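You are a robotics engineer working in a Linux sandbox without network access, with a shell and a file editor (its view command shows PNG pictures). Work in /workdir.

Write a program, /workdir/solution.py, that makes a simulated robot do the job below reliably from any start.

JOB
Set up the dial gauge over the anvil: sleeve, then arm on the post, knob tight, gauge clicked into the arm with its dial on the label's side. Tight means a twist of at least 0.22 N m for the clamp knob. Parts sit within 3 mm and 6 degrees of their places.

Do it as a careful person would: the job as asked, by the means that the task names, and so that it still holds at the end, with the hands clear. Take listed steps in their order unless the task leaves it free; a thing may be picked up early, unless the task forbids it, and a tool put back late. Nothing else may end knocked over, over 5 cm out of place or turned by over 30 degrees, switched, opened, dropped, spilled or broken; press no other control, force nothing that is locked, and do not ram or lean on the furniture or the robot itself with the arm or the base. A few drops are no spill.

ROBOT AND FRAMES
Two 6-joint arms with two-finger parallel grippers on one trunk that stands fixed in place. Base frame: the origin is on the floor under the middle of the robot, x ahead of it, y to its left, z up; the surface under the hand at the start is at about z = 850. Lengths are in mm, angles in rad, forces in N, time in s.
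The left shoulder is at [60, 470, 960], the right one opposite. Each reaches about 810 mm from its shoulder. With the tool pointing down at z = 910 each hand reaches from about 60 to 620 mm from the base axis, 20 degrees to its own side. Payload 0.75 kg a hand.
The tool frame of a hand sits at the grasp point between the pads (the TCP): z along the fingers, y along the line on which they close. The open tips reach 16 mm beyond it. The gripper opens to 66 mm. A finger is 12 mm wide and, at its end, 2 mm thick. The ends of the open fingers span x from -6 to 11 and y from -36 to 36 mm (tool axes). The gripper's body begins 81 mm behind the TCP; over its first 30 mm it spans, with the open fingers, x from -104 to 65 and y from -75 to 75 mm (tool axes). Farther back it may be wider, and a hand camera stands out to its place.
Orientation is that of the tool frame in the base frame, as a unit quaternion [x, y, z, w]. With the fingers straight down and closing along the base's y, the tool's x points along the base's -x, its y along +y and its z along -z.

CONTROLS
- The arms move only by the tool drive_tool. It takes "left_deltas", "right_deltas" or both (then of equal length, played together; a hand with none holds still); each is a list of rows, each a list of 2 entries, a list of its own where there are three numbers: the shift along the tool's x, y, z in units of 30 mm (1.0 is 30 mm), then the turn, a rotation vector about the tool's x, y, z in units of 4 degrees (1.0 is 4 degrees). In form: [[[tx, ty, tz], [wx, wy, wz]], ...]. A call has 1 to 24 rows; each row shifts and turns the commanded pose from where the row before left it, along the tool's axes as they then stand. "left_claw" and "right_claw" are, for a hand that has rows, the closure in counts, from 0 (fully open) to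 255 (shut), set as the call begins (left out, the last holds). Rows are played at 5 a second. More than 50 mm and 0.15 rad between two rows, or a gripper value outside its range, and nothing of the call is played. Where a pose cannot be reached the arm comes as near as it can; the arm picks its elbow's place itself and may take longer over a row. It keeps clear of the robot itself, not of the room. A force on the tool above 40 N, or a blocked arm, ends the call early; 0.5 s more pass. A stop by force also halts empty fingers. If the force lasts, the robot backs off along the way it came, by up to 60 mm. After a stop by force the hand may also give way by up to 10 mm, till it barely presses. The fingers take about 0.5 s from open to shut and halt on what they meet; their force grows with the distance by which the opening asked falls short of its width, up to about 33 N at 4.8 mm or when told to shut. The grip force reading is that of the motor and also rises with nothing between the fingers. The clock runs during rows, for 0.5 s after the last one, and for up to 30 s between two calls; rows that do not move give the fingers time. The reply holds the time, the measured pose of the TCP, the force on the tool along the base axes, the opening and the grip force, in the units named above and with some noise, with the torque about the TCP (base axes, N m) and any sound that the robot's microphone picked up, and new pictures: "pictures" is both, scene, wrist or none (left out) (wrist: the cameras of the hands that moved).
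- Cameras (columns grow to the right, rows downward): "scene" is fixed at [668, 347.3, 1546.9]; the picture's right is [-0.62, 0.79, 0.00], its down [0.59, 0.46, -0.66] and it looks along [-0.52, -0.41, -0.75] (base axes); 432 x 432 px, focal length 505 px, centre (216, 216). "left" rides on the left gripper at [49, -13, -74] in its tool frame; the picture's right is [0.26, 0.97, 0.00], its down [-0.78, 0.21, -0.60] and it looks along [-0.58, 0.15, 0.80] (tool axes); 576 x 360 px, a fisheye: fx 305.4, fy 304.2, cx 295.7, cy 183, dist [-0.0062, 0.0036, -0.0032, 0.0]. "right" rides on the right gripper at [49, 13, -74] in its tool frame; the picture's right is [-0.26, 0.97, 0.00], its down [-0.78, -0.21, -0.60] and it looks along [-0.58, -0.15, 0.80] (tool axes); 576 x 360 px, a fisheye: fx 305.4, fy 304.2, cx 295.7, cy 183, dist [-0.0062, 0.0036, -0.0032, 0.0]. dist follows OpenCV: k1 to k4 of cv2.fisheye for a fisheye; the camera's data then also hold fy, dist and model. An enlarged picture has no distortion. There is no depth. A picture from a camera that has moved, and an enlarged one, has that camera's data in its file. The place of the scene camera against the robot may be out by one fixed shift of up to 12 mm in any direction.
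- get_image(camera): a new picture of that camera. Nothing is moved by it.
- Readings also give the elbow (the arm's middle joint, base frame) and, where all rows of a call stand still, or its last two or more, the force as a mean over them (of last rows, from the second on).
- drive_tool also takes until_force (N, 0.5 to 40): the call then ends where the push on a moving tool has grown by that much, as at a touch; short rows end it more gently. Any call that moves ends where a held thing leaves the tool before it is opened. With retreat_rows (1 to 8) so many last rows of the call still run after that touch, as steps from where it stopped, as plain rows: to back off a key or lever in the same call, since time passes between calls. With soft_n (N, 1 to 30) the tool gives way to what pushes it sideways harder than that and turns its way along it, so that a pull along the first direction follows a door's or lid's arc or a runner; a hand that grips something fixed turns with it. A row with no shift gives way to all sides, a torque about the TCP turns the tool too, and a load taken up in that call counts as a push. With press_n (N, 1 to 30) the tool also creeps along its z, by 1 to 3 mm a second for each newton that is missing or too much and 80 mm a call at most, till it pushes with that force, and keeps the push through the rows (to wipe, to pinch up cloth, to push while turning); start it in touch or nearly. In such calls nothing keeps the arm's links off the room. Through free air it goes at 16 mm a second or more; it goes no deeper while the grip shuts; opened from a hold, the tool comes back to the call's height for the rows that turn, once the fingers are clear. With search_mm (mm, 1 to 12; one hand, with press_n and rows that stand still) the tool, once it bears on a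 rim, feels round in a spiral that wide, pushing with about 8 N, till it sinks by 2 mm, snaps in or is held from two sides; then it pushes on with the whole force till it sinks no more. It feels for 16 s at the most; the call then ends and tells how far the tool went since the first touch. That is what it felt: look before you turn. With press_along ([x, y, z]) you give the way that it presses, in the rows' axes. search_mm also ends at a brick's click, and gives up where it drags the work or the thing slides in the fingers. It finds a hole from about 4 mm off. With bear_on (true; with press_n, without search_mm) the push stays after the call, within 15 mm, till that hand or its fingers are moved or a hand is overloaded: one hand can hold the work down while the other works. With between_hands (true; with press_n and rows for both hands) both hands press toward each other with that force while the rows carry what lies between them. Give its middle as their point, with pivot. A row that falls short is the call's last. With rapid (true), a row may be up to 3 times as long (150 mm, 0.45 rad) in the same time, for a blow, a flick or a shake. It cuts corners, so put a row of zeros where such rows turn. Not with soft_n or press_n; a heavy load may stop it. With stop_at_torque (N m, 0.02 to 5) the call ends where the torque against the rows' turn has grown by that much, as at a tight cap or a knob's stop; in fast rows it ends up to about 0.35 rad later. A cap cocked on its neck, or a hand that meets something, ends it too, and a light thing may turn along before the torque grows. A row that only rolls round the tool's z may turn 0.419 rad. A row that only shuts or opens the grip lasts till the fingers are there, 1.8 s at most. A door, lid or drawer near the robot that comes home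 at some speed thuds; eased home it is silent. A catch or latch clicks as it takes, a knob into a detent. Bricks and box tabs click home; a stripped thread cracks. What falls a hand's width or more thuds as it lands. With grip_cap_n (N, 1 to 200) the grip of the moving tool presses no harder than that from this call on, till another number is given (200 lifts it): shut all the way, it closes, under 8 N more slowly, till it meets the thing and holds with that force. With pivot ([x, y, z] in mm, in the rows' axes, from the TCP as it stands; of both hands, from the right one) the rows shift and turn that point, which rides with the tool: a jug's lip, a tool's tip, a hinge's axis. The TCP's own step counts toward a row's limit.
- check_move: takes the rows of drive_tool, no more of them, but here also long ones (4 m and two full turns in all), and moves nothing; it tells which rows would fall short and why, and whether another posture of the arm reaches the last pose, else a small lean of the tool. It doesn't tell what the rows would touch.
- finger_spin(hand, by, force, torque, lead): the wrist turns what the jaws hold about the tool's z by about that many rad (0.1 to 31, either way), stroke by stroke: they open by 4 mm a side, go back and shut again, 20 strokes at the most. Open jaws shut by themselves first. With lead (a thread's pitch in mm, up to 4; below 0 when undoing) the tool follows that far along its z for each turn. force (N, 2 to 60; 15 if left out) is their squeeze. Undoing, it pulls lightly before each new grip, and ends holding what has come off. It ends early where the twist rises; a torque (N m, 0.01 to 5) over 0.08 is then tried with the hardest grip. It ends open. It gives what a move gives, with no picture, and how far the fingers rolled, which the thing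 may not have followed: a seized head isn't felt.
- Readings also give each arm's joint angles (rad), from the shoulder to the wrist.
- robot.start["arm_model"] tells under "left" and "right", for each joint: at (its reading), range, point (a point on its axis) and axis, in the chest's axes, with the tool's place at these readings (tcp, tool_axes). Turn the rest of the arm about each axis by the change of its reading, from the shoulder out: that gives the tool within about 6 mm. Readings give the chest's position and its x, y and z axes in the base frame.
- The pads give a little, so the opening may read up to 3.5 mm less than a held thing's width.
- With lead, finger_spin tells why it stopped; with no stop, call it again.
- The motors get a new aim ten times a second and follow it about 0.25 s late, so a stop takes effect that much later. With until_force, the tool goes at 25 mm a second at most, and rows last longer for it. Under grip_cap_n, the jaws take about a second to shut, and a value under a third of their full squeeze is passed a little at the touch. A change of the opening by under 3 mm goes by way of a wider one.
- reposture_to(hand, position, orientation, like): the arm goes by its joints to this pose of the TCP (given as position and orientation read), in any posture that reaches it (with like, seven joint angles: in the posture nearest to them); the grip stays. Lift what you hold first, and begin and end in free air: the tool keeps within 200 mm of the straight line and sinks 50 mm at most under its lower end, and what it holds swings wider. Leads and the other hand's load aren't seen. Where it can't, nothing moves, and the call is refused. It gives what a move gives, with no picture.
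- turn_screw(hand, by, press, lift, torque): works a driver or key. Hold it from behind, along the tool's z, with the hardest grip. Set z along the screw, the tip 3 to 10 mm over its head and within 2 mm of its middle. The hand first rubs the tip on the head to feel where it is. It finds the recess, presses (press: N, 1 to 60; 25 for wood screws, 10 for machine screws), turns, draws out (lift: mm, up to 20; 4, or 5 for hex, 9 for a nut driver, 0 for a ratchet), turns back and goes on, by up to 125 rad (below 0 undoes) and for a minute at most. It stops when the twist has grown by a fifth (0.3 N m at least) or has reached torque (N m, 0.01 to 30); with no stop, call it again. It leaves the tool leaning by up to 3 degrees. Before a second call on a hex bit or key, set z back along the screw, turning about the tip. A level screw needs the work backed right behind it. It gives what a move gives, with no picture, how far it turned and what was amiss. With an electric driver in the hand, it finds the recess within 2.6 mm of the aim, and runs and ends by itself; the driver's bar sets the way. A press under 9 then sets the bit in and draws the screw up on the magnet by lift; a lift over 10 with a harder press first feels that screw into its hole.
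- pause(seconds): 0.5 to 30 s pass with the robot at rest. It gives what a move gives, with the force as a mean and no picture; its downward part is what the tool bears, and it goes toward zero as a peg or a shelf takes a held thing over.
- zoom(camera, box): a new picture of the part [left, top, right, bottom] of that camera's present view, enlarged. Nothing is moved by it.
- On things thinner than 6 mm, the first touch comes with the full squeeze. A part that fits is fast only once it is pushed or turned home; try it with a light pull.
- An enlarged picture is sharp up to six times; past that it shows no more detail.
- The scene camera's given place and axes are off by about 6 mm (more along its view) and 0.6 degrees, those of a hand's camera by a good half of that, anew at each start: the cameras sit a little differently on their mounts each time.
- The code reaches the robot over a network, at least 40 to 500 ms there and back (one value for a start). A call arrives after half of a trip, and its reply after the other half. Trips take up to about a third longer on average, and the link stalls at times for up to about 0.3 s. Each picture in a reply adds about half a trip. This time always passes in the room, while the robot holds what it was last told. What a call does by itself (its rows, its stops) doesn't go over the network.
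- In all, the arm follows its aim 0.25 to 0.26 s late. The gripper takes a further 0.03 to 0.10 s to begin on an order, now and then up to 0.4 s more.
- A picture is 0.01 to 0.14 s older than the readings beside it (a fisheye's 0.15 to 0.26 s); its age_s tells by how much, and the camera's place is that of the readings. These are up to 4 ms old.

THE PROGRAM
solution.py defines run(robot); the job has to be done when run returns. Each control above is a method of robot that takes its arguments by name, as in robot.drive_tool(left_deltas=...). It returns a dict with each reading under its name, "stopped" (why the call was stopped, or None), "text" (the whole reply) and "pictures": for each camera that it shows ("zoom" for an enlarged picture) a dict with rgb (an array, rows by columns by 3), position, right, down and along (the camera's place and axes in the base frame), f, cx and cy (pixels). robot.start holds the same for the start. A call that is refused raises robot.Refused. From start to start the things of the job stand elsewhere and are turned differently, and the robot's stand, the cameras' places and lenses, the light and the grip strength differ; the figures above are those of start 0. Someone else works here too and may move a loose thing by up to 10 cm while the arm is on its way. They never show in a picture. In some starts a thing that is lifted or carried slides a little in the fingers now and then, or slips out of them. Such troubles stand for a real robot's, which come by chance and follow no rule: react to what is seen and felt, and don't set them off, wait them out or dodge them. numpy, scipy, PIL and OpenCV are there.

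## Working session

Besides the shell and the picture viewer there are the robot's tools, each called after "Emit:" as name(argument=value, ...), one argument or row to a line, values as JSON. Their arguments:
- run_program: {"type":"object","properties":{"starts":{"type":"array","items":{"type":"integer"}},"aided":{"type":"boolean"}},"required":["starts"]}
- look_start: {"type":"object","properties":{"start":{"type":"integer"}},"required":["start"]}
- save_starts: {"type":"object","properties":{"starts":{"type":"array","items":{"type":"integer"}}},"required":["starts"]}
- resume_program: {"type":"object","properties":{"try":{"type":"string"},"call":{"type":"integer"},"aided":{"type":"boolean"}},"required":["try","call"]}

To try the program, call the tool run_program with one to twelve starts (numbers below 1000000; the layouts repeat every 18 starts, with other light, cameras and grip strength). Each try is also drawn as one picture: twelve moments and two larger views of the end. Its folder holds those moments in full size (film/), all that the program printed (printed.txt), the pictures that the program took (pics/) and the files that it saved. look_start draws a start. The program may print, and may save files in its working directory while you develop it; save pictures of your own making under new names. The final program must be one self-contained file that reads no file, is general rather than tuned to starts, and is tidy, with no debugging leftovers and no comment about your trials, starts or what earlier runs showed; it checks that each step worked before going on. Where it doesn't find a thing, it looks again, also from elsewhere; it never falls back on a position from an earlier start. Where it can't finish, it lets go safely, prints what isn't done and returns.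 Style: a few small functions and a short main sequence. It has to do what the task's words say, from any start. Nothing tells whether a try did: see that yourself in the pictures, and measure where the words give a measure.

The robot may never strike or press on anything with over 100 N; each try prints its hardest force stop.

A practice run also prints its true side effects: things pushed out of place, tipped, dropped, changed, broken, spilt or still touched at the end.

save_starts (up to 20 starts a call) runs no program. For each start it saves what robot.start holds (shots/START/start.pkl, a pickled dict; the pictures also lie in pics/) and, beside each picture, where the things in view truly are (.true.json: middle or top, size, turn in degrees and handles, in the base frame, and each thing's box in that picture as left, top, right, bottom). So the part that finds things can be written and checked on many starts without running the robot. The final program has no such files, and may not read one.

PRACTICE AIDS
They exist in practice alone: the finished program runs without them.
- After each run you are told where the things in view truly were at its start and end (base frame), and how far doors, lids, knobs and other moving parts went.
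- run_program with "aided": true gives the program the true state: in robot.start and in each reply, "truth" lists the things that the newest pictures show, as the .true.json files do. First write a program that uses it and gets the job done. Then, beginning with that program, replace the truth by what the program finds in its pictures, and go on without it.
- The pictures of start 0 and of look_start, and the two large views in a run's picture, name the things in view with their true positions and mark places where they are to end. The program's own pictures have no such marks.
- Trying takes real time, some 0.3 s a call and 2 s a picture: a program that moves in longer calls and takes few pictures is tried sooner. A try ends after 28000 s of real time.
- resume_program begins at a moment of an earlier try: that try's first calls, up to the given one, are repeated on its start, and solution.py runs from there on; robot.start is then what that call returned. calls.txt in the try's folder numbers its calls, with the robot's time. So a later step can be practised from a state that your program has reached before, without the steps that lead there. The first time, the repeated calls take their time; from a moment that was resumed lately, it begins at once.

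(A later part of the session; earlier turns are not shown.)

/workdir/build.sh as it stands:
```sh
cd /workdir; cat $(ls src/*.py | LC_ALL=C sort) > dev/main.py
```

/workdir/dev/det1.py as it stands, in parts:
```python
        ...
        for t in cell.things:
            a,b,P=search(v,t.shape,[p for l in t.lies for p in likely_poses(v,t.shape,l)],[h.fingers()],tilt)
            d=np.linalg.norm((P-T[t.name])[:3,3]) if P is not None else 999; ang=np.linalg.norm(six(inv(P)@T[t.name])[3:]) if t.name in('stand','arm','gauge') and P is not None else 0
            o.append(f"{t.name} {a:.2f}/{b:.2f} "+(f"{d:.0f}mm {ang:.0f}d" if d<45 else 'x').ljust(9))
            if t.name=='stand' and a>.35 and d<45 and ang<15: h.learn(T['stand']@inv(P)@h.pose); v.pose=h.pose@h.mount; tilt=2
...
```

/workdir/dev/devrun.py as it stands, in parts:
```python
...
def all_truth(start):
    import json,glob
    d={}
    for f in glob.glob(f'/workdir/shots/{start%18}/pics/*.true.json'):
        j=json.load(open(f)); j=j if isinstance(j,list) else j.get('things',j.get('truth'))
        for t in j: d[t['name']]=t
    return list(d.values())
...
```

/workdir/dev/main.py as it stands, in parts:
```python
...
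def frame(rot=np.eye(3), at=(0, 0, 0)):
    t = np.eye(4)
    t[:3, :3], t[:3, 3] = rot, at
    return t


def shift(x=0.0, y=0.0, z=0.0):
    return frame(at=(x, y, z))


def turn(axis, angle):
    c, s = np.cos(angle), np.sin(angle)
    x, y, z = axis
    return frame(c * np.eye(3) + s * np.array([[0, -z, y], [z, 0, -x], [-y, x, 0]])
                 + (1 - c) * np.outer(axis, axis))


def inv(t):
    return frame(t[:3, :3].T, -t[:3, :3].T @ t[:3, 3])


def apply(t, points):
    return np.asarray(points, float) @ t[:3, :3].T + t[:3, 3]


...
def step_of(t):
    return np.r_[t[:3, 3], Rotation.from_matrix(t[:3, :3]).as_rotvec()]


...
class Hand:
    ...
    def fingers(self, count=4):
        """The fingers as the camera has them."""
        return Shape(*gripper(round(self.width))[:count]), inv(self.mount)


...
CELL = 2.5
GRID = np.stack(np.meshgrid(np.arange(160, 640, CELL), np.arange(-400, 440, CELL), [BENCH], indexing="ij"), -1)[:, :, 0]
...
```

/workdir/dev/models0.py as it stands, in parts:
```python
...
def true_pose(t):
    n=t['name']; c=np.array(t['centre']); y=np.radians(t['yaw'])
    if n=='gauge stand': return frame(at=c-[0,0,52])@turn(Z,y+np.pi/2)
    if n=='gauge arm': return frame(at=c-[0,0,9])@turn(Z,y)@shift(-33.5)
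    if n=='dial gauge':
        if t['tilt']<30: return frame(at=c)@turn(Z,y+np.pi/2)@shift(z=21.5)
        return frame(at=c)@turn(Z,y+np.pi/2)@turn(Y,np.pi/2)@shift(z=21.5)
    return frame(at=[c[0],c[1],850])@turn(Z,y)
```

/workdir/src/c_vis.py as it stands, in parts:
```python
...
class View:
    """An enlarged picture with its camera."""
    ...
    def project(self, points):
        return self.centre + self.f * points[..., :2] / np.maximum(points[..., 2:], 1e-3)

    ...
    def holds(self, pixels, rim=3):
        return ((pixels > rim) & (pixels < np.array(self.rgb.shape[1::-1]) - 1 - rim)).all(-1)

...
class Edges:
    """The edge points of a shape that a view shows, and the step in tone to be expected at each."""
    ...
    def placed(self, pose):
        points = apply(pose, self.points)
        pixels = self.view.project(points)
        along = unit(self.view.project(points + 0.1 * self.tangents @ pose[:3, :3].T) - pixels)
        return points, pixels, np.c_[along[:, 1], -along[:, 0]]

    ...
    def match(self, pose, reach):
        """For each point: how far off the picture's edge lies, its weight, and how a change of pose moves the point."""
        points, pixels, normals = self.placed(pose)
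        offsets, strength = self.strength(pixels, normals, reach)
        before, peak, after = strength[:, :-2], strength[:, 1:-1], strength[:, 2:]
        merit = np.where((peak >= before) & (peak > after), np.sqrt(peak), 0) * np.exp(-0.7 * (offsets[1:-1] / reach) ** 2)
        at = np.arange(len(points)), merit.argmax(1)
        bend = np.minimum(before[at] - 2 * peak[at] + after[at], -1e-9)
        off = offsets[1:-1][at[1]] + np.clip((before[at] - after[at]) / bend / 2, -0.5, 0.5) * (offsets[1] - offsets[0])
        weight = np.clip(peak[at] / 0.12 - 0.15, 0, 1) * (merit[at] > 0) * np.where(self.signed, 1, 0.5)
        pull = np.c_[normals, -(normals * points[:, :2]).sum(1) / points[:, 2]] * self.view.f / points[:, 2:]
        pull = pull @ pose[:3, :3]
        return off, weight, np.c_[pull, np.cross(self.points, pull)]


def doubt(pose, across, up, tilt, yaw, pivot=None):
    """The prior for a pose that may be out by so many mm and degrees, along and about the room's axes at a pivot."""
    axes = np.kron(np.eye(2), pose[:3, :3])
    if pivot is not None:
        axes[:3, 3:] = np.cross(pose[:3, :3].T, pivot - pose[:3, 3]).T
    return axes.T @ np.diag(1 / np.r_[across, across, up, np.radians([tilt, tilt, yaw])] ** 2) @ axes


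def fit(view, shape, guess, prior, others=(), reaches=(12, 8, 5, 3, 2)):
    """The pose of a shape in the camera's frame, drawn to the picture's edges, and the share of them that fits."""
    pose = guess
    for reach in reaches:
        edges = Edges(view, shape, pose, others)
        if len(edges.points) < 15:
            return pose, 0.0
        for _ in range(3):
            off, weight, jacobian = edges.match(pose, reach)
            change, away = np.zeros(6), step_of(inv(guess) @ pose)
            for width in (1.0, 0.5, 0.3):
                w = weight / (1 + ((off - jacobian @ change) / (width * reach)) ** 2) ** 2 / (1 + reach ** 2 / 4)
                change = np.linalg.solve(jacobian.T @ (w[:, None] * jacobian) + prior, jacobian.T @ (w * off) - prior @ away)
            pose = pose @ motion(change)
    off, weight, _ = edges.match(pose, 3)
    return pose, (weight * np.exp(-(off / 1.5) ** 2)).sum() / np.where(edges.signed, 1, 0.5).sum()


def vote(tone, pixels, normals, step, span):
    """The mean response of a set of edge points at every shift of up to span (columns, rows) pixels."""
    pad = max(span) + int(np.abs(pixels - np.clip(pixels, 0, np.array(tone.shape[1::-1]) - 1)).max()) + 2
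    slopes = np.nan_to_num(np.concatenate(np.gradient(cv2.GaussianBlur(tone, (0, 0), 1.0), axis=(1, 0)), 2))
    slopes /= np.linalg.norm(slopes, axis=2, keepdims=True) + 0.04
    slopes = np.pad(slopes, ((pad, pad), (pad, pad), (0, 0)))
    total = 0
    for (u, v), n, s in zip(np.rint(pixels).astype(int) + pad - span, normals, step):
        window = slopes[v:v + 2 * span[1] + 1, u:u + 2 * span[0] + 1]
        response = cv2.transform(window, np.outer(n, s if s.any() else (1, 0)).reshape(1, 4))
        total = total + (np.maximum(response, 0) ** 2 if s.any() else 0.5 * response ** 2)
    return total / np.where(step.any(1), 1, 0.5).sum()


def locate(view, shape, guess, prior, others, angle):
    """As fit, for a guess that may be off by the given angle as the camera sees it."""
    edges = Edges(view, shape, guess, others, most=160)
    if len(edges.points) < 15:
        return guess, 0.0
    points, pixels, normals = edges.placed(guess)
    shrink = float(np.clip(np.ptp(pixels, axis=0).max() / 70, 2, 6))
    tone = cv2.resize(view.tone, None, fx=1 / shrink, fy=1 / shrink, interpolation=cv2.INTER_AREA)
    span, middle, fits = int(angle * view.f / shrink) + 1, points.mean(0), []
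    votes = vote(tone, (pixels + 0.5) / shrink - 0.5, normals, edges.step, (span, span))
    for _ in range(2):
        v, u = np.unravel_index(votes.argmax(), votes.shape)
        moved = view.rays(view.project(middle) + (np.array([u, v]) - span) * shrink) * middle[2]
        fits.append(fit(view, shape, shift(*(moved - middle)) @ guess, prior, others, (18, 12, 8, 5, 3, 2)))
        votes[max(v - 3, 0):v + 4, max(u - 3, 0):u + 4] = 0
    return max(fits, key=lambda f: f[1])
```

```bash
cd /workdir; cat > src/f_m_find.py <<'E'


def covered(view, things):
    """The pixels of a view that some things cover, with a little to spare."""
    mask = np.zeros(view.rgb.shape[:2], np.uint8)
    for shape, pose in things:
        for solid in shape.solids:
            points = apply(pose, solid.points)
            if (points[:, 2] > 5).sum() > 2:
                cv2.fillConvexPoly(mask, cv2.convexHull(view.project(points[points[:, 2] > 5]).astype(np.int32)), 1)
    return cv2.dilate(mask, np.ones((9, 9))) > 0


def onto_grid(view, image, hidden, height):
    """An image of a view, laid out on the bench's grid for what lies at the given height; nan where it isn't seen."""
    pixels = view.project(apply(inv(view.pose), GRID + height * Z)).astype(np.float32)
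    image = np.where(hidden[..., None], np.nan, cv2.GaussianBlur(image, (0, 0), 1.5))
    return cv2.remap(image, pixels, None, cv2.INTER_LINEAR, borderValue=(np.nan,) * 4)


def likely_poses(view, hidden, shape, lie):
    """The few poses at which the outline of a thing, lying one way, best matches a view."""
    far, span, found = 4000.0, np.array(GRID.shape[1::-1]) // 2, []
    plan = View({"rgb": np.zeros(GRID.shape), "position": GRID[0, 0] + (lie.outline + far) * Z,
                 "right": Y, "down": X, "along": -Z, "f": far / CELL, "cx": 0.5, "cy": 0.5})
    tones = [onto_grid(view, view.tone, hidden, height) for height in (lie.outline, 0)]
    middle = apply(lie.pose, shape.points).mean(0) * (1, 1, 0)
    for yaw in np.radians(np.arange(0, lie.period, 10)):
        pose = shift(*GRID[span[1], span[0]]) @ turn(Z, yaw) @ shift(*-middle) @ lie.pose
        edges = Edges(plan, shape, inv(plan.pose) @ pose, most=120)
        _, pixels, normals = edges.placed(inv(plan.pose) @ pose)
        votes = vote(tones, pixels, normals, edges.step, span)
        for _ in range(2):
            v, u = np.unravel_index(votes.argmax(), votes.shape)
            found.append((votes[v, u], shift((v - span[1]) * CELL, (u - span[0]) * CELL) @ pose))
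            votes[max(v - 8, 0):v + 9, max(u - 8, 0):u + 9] = 0
    kept = []
    for _, pose in sorted(found, key=lambda f: -f[0]):
        if len(kept) < 6 and all(np.linalg.norm(step_of(inv(pose) @ other) * (1, 1, 1, 20, 20, 20)) > 25 for other in kept):
            kept.append(pose)
    return kept


def turned_round(view, shape, pose, hiders):
    """Of the poses that are turned about the upright from the given one, the three that match a view best."""
    poses = [pose @ turn(pose[2, :3], yaw) for yaw in np.radians(np.arange(0, 360, 5))]
    return sorted(poses, key=lambda p: -Edges(view, shape, inv(view.pose) @ p, hiders, 300).agreement(inv(view.pose) @ p, 6))[:3]


def search(view, shape, poses, hiders, tilt):
    """Of the fits from some poses, the best: its score, scaled down by how much of the thing is hidden, and its pose."""
    best = (0.0, poses[0])
    for pose in poses:
        found, score = locate(view, shape, inv(view.pose) @ pose, doubt(pose, 10, 2 * tilt, tilt, 10), hiders, 0.04)
        shown = (len(Edges(view, shape, found, hiders).points) / max(len(Edges(view, shape, found).points), 1)
                 * view.holds(view.project(apply(found, shape.points))).mean())
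        best = max(best, (score * np.sqrt(shown), view.pose @ found), key=lambda b: b[0])
    return best
E
python3 - <<'E'
s=open('/workdir/src/c_vis.py').read()
a=s.index('def vote'); b=s.index('def locate')
s=s[:a]+'''def vote(tones, pixels, normals, step, span):
    """The mean response of some edge points, each in the best of some images, at shifts of up to span (columns, rows)."""
    pad = max(span) + int(np.abs(pixels - np.clip(pixels, 0, np.array(tones[0].shape[1::-1]) - 1)).max()) + 2
    slopes = [np.nan_to_num(np.dstack(np.gradient(cv2.GaussianBlur(t, (0, 0), 1.0), axis=(1, 0)))) for t in tones]
    slopes = [np.pad(s / (np.linalg.norm(s, axis=2, keepdims=True) + 0.04), ((pad, pad), (pad, pad), (0, 0))) for s in slopes]
    total = 0
    for (u, v), n, s in zip(np.rint(pixels).astype(int) + pad - span, normals, step):
        mix = np.outer(n, s if s.any() else (1, 0)).reshape(1, 4)
        response = np.array([cv2.transform(g[v:v + 2 * span[1] + 1, u:u + 2 * span[0] + 1], mix) for g in slopes])
        total = total + (np.maximum(response, 0) ** 2 if s.any() else 0.5 * response ** 2).max(0)
    return total / np.where(step.any(1), 1, 0.5).sum()


'''+s[b:]
s=s.replace("vote(tone, (pixels","vote([tone], (pixels")
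s=s.replace('''    off, weight, _ = edges.match(pose, 3)
    return pose, (weight * np.exp(-(off / 1.5) ** 2)).sum() / np.where(edges.signed, 1, 0.5).sum()
''','''    return pose, edges.agreement(pose, 3)
''')
s=s.replace('''np.c_[pull, np.cross(self.points, pull)]
''','''np.c_[pull, np.cross(self.points, pull)]

    def agreement(self, pose, reach):
        """The share of the points that have an edge of the picture close by."""
        if len(self.points) < 15:
            return 0.0
        off, weight, _ = self.match(pose, reach)
        return (weight * np.exp(-(2 * off / reach) ** 2)).sum() / np.where(self.signed, 1, 0.5).sum()
''')
open('/workdir/src/c_vis.py','w').write(s)
s=open('/workdir/dev/det1.py').read()
s=s.replace("a,b,P=search(v,t.shape,[p for l in t.lies for p in likely_poses(v,t.shape,l)],[h.fingers()],tilt)","H=[h.fingers()]; a,P=search(v,t.shape,[p for l in t.lies for p in likely_poses(v,covered(v,H),t.shape,l)],H,tilt)\n            if t.name in('gauge','stand') and a>.3: a,P=search(v,t.shape,[P]+turned_round(v,t.shape,P,H),H,tilt)")
s=s.replace("{a:.2f}/{b:.2f}","{a:.2f}")
open('/workdir/dev/det1.py','w').write(s)
s=open('/workdir/dev/models0.py').read()
s=s.replace("        return frame(at=c)@turn(Z,y+np.pi/2)@turn(Y,np.pi/2)@shift(z=21.5)","        if t['tilt']<85 or abs(c[2]-861)<.6: return frame(at=c)@turn(Z,y+np.pi/2)@turn(Y,-np.radians(t['tilt']))@shift(z=21.5)\n        return frame(at=c)@turn(Z,y+np.pi/2)@turn(Y,np.pi/2)@shift(z=21.5)")
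open('/workdir/dev/models0.py','w').write(s)
E
sh build.sh; export OMP_NUM_THREADS=1
python3 dev/det1.py '[0,3,14,16]' > tmp/o1 & python3 dev/det1.py '[2,6,8,17]' > tmp/o2; wait; cat tmp/o1 tmp/o2; python3 -c "
import sys; sys.path.insert(0,'dev')
from devrun import *
for s in (0,14,2): print([t for t in all_truth(s) if t['name']=='dial gauge'])"
```

```text
0 r 0.94 stand 0.42 x         | rest 0.79 15mm 0d   | sleeve 0.23 x         | arm 0.60 9mm 5d    | knob 0.36 x         | gauge 0.28 x        
0 l 0.90 stand 0.32 x         | rest 0.21 x         | sleeve 0.89 11mm 0d   | arm 0.65 14mm 4d   | knob 0.83 6mm 0d    | gauge 0.34 x        
0 r 0.96 stand 0.45 x         | rest 0.89 4mm 0d    | sleeve 0.24 x         | arm 0.14 x         | knob 0.33 x         | gauge 0.27 x        
0 l 0.59 stand 0.24 x         | rest 0.20 x         | sleeve 0.78 7mm 0d    | arm 0.21 x         | knob 0.89 7mm 0d    | gauge 0.34 x        
51 s
3 l 0.86 stand 0.35 x         | rest 0.33 x         | sleeve 0.80 18mm 0d   | arm 0.10 x         | knob 0.38 x         | gauge 0.38 x        
3 r 0.92 stand 0.33 x         | rest 0.86 21mm 0d   | sleeve 0.27 x         | arm 0.25 x         | knob 0.91 17mm 0d   | gauge 0.68 19mm 104d
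3 l 0.90 stand 0.33 x         | rest 0.17 x         | sleeve 0.24 x         | arm 0.15 x         | knob 0.32 x         | gauge 0.39 x        
3 r 0.86 stand 0.40 x         | rest 0.84 15mm 0d   | sleeve 0.24 x         | arm 0.15 x         | knob 0.43 x         | gauge 0.68 14mm 2d  
51 s
14 l 0.84 stand 0.29 x         | rest 0.21 x         | sleeve 0.24 x         | arm 0.18 x         | knob 0.82 13mm 0d   | gauge 0.38 x        
14 r 0.84 stand 0.46 x         | rest 0.68 4mm 0d    | sleeve 0.75 6mm 0d    | arm 0.58 4mm 1d    | knob 0.44 x         | gauge 0.71 43mm 179d
14 l 0.87 stand 0.29 x         | rest 0.19 x         | sleeve 0.20 x         | arm 0.13 x         | knob 0.99 10mm 0d   | gauge 0.35 x        
14 r 0.92 stand 0.43 x         | rest 0.89 2mm 0d    | sleeve 0.27 x         | arm 0.17 x         | knob 0.38 x         | gauge 0.53 34mm 172d
48 s
16 l 0.94 stand 0.30 x         | rest 0.15 x         | sleeve 0.24 x         | arm 0.77 14mm 3d   | knob 0.45 x         | gauge 0.43 x        
16 r 0.92 stand 0.81 10mm 2d   | rest 0.31 x         | sleeve 0.79 6mm 0d    | arm 0.13 x         | knob 0.76 2mm 0d    | gauge 0.30 x        
16 l 0.84 stand 0.27 x         | rest 0.23 x         | sleeve 0.20 x         | arm 0.78 11mm 2d   | knob 0.35 x         | gauge 0.35 x        
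16 r 0.82 stand 0.68 4mm 2d    | rest 0.59 2mm 0d    | sleeve 0.59 5mm 0d    | arm 0.14 x         | knob 0.36 x         | gauge 0.22 x        
48 s
2 l 0.92 stand 0.32 x         | rest 0.19 x         | sleeve 0.78 5mm 0d    | arm 0.63 5mm 4d    | knob 0.40 x         | gauge 0.36 x        
2 r 0.92 stand 0.82 16mm 4d   | rest 0.37 x         | sleeve 0.19 x         | arm 0.56 2mm 1d    | knob 0.82 2mm 0d    | gauge 0.67 2mm 3d   
2 l 0.85 stand 0.29 x         | rest 0.22 x         | sleeve 0.60 7mm 0d    | arm 0.55 10mm 3d   | knob 0.43 x         | gauge 0.37 x        
2 r 0.81 stand 0.68 8mm 4d    | rest 0.64 1mm 0d    | sleeve 0.26 x         | arm 0.15 x         | knob 0.40 x         | gauge 0.66 1mm 2d   
52 s
6 r 0.93 stand 0.34 x         | rest 0.68 7mm 0d    | sleeve 0.70 11mm 0d   | arm 0.17 x         | knob 0.48 6mm 0d    | gauge 0.35 x        
6 l 0.90 stand 0.88 7mm 1d    | rest 0.28 x         | sleeve 0.22 x         | arm 0.62 2mm 1d    | knob 0.37 x         | gauge 0.36 x        
6 r 0.90 stand 0.31 x         | rest 0.61 7mm 0d    | sleeve 0.68 12mm 0d   | arm 0.15 x         | knob 0.78 10mm 0d   | gauge 0.39 x        
6 l 0.78 stand 0.80 5mm 1d    | rest 0.28 x         | sleeve 0.18 x         | arm 0.68 1mm 0d    | knob 0.35 x         | gauge 0.38 x        
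49 s
8 l 0.91 stand 0.31 x         | rest 0.19 x         | sleeve 0.24 x         | arm 0.74 14mm 4d   | knob 0.37 x         | gauge 0.40 x        
8 r 0.93 stand 0.83 12mm 6d   | rest 0.90 2mm 0d    | sleeve 0.25 x         | arm 0.17 x         | knob 0.77 3mm 0d    | gauge 0.36 x        
8 l 0.70 stand 0.33 x         | rest 0.20 x         | sleeve 0.26 x         | arm 0.75 13mm 3d   | knob 0.45 x         | gauge 0.40 x        
8 r 0.77 stand 0.45 x         | rest 0.82 8mm 0d    | sleeve 0.29 x         | arm 0.14 x         | knob 0.89 13mm 0d   | gauge 0.55 10mm 5d  
49 s
17 l 0.91 stand 0.36 x         | rest 0.23 x         | sleeve 0.90 24mm 0d   | arm 0.66 16mm 3d   | knob 0.43 x         | gauge 0.37 x        
17 r 0.91 stand 0.83 10mm 2d   | rest 0.61 5mm 0d    | sleeve 0.34 x         | arm 0.17 x         | knob 0.37 x         | gauge 0.72 2mm 1d   
17 l 0.87 stand 0.31 x         | rest 0.21 x         | sleeve 0.84 18mm 0d   | arm 0.68 12mm 2d   | knob 0.36 x         | gauge 0.35 x        
17 r 0.75 stand 0.67 9mm 2d    | rest 0.62 3mm 0d    | sleeve 0.28 x         | arm 0.16 x         | knob 0.75 4mm 0d    | gauge 0.55 4mm 108d 
50 s
[{'name': 'dial gauge', 'centre': [317.0, -16.0, 865.0], 'size': [56.0, 21.0, 111.0], 'yaw': -33.0, 'tilt': 79, 'foot_top_z': [837.0, 893.0], 'box': [5, -61, 129, 58]}]
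[{'name': 'dial gauge', 'centre': [513.0, -107.0, 860.0], 'size': [56.0, 21.0, 111.0], 'yaw': -45.0, 'tilt': 90, 'foot_top_z': [850.0, 871.0]}]
[{'name': 'dial gauge', 'centre': [330.0, -111.0, 860.0], 'size': [56.0, 21.0, 111.0], 'yaw': -179.0, 'tilt': 90, 'foot_top_z': [850.0, 871.0], 'box': [55, 34, 150, 104]}]
```

```bash
cd /workdir && ls src dev && wc -l src/*.py && cat build.sh && cat src/a_head.py src/b_kin.py
```

```text
dev:
__pycache__
ba.py
det1.py
devrun.py
draw.py
err1.py
fing.py
fr1.py
fr2.py
hand1.py
kin.py
main.py
meas0.py
meas1.py
models0.py
ovs.py
rig0.py
sheet.py
v1.py
vis.py

src:
a_head.py
b_kin.py
c_vis.py
d_things.py
e_hand.py
f_look.py
f_m_find.py
g_plan.py
h_steps.py
   20 src/a_head.py
   79 src/b_kin.py
  260 src/c_vis.py
   62 src/d_things.py
  143 src/e_hand.py
   66 src/f_look.py
   58 src/f_m_find.py
   57 src/g_plan.py
   60 src/h_steps.py
  805 total
cd /workdir; cat $(ls src/*.py | LC_ALL=C sort) > dev/main.py
"""Set up the dial gauge over the anvil: sleeve, arm, clamp knob, gauge.

The things are found by fitting models of them to the edges in the hand cameras' pictures. Lengths are in mm,
angles in rad, and poses are 4 x 4 frames.
"""
from collections import namedtuple
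from copy import copy
from functools import lru_cache
from itertools import product

import cv2
import numpy as np
from scipy.spatial import ConvexHull, cKDTree
from scipy.spatial.transform import Rotation


class Trouble(Exception):
    """A step did not work."""


# ---------------------------------------------------------------- frames

X, Y, Z = np.eye(3)


def unit(v):
    return v / np.maximum(np.linalg.norm(v, axis=-1, keepdims=True), 1e-12)


def frame(rot=np.eye(3), at=(0, 0, 0)):
    t = np.eye(4)
    t[:3, :3], t[:3, 3] = rot, at
    return t


def shift(x=0.0, y=0.0, z=0.0):
    return frame(at=(x, y, z))


def turn(axis, angle):
    c, s = np.cos(angle), np.sin(angle)
    x, y, z = axis
    return frame(c * np.eye(3) + s * np.array([[0, -z, y], [z, 0, -x], [-y, x, 0]])
                 + (1 - c) * np.outer(axis, axis))


def inv(t):
    return frame(t[:3, :3].T, -t[:3, :3].T @ t[:3, 3])


def apply(t, points):
    return np.asarray(points, float) @ t[:3, :3].T + t[:3, 3]


def motion(step):
    """The frame of a shift and a rotation vector (six numbers)."""
    return frame(Rotation.from_rotvec(step[3:]).as_matrix(), step[:3])


def step_of(t):
    return np.r_[t[:3, 3], Rotation.from_matrix(t[:3, :3]).as_rotvec()]


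def wrap(angle):
    return (angle + np.pi) % (2 * np.pi) - np.pi


def yaw_of(t):
    return np.arctan2(t[1, 0], t[0, 0])


# ---------------------------------------------------------------- arm kinematics

SHOULDER = {"left": np.array([60.0, 470, 960]), "right": np.array([60.0, -470, 960])}
ELBOW_OFFSET, UPPER_ARM, FOREARM, WRIST = 59.55, 300.0, 300.0, 199.75
JOINT_LOW = np.array([-3.0, -1.7, 0.40, -2.9, -1.75, -2.95])
JOINT_HIGH = np.array([3.0, 1.18, 2.9, 2.9, 2.13, 2.95])


def forward(side, q):
    return (frame(at=SHOULDER[side]) @ turn(Z, q[0]) @ turn(Y, q[1]) @ shift(ELBOW_OFFSET, 0, UPPER_ARM)
            @ turn(Y, q[2]) @ shift(z=FOREARM) @ turn(Z, q[3]) @ turn(Y, q[4]) @ turn(Z, q[5]) @ shift(z=WRIST))


def inverse(side, pose):
    """Joint angles for a tool pose (elbow up, wrist bent down); a pose out of reach gets a straight elbow."""
    w = pose[:3, 3] - WRIST * pose[:3, 2] - SHOULDER[side]
    upper, lean = np.hypot(ELBOW_OFFSET, UPPER_ARM), np.arctan2(ELBOW_OFFSET, UPPER_ARM)
    bend = np.arccos(np.clip((w @ w - upper ** 2 - FOREARM ** 2) / (2 * upper * FOREARM), -1, 1))
    waist = np.arctan2(w[1], w[0])
    lift = (np.arctan2(np.hypot(w[0], w[1]), w[2]) - lean
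            - np.arctan2(FOREARM * np.sin(bend), upper + FOREARM * np.cos(bend)))
    r = (turn(Z, waist) @ turn(Y, lift + lean + bend))[:3, :3].T @ pose[:3, :3]
    return np.array([waist, lift, bend + lean, np.arctan2(r[1, 2], r[0, 2]),
                     np.arccos(np.clip(r[2, 2], -1, 1)), np.arctan2(r[2, 1], -r[2, 0])])


def joint_margin(q):
    return min((q - JOINT_LOW).min(), (JOINT_HIGH - q).min(), q[4] - 0.25)
```

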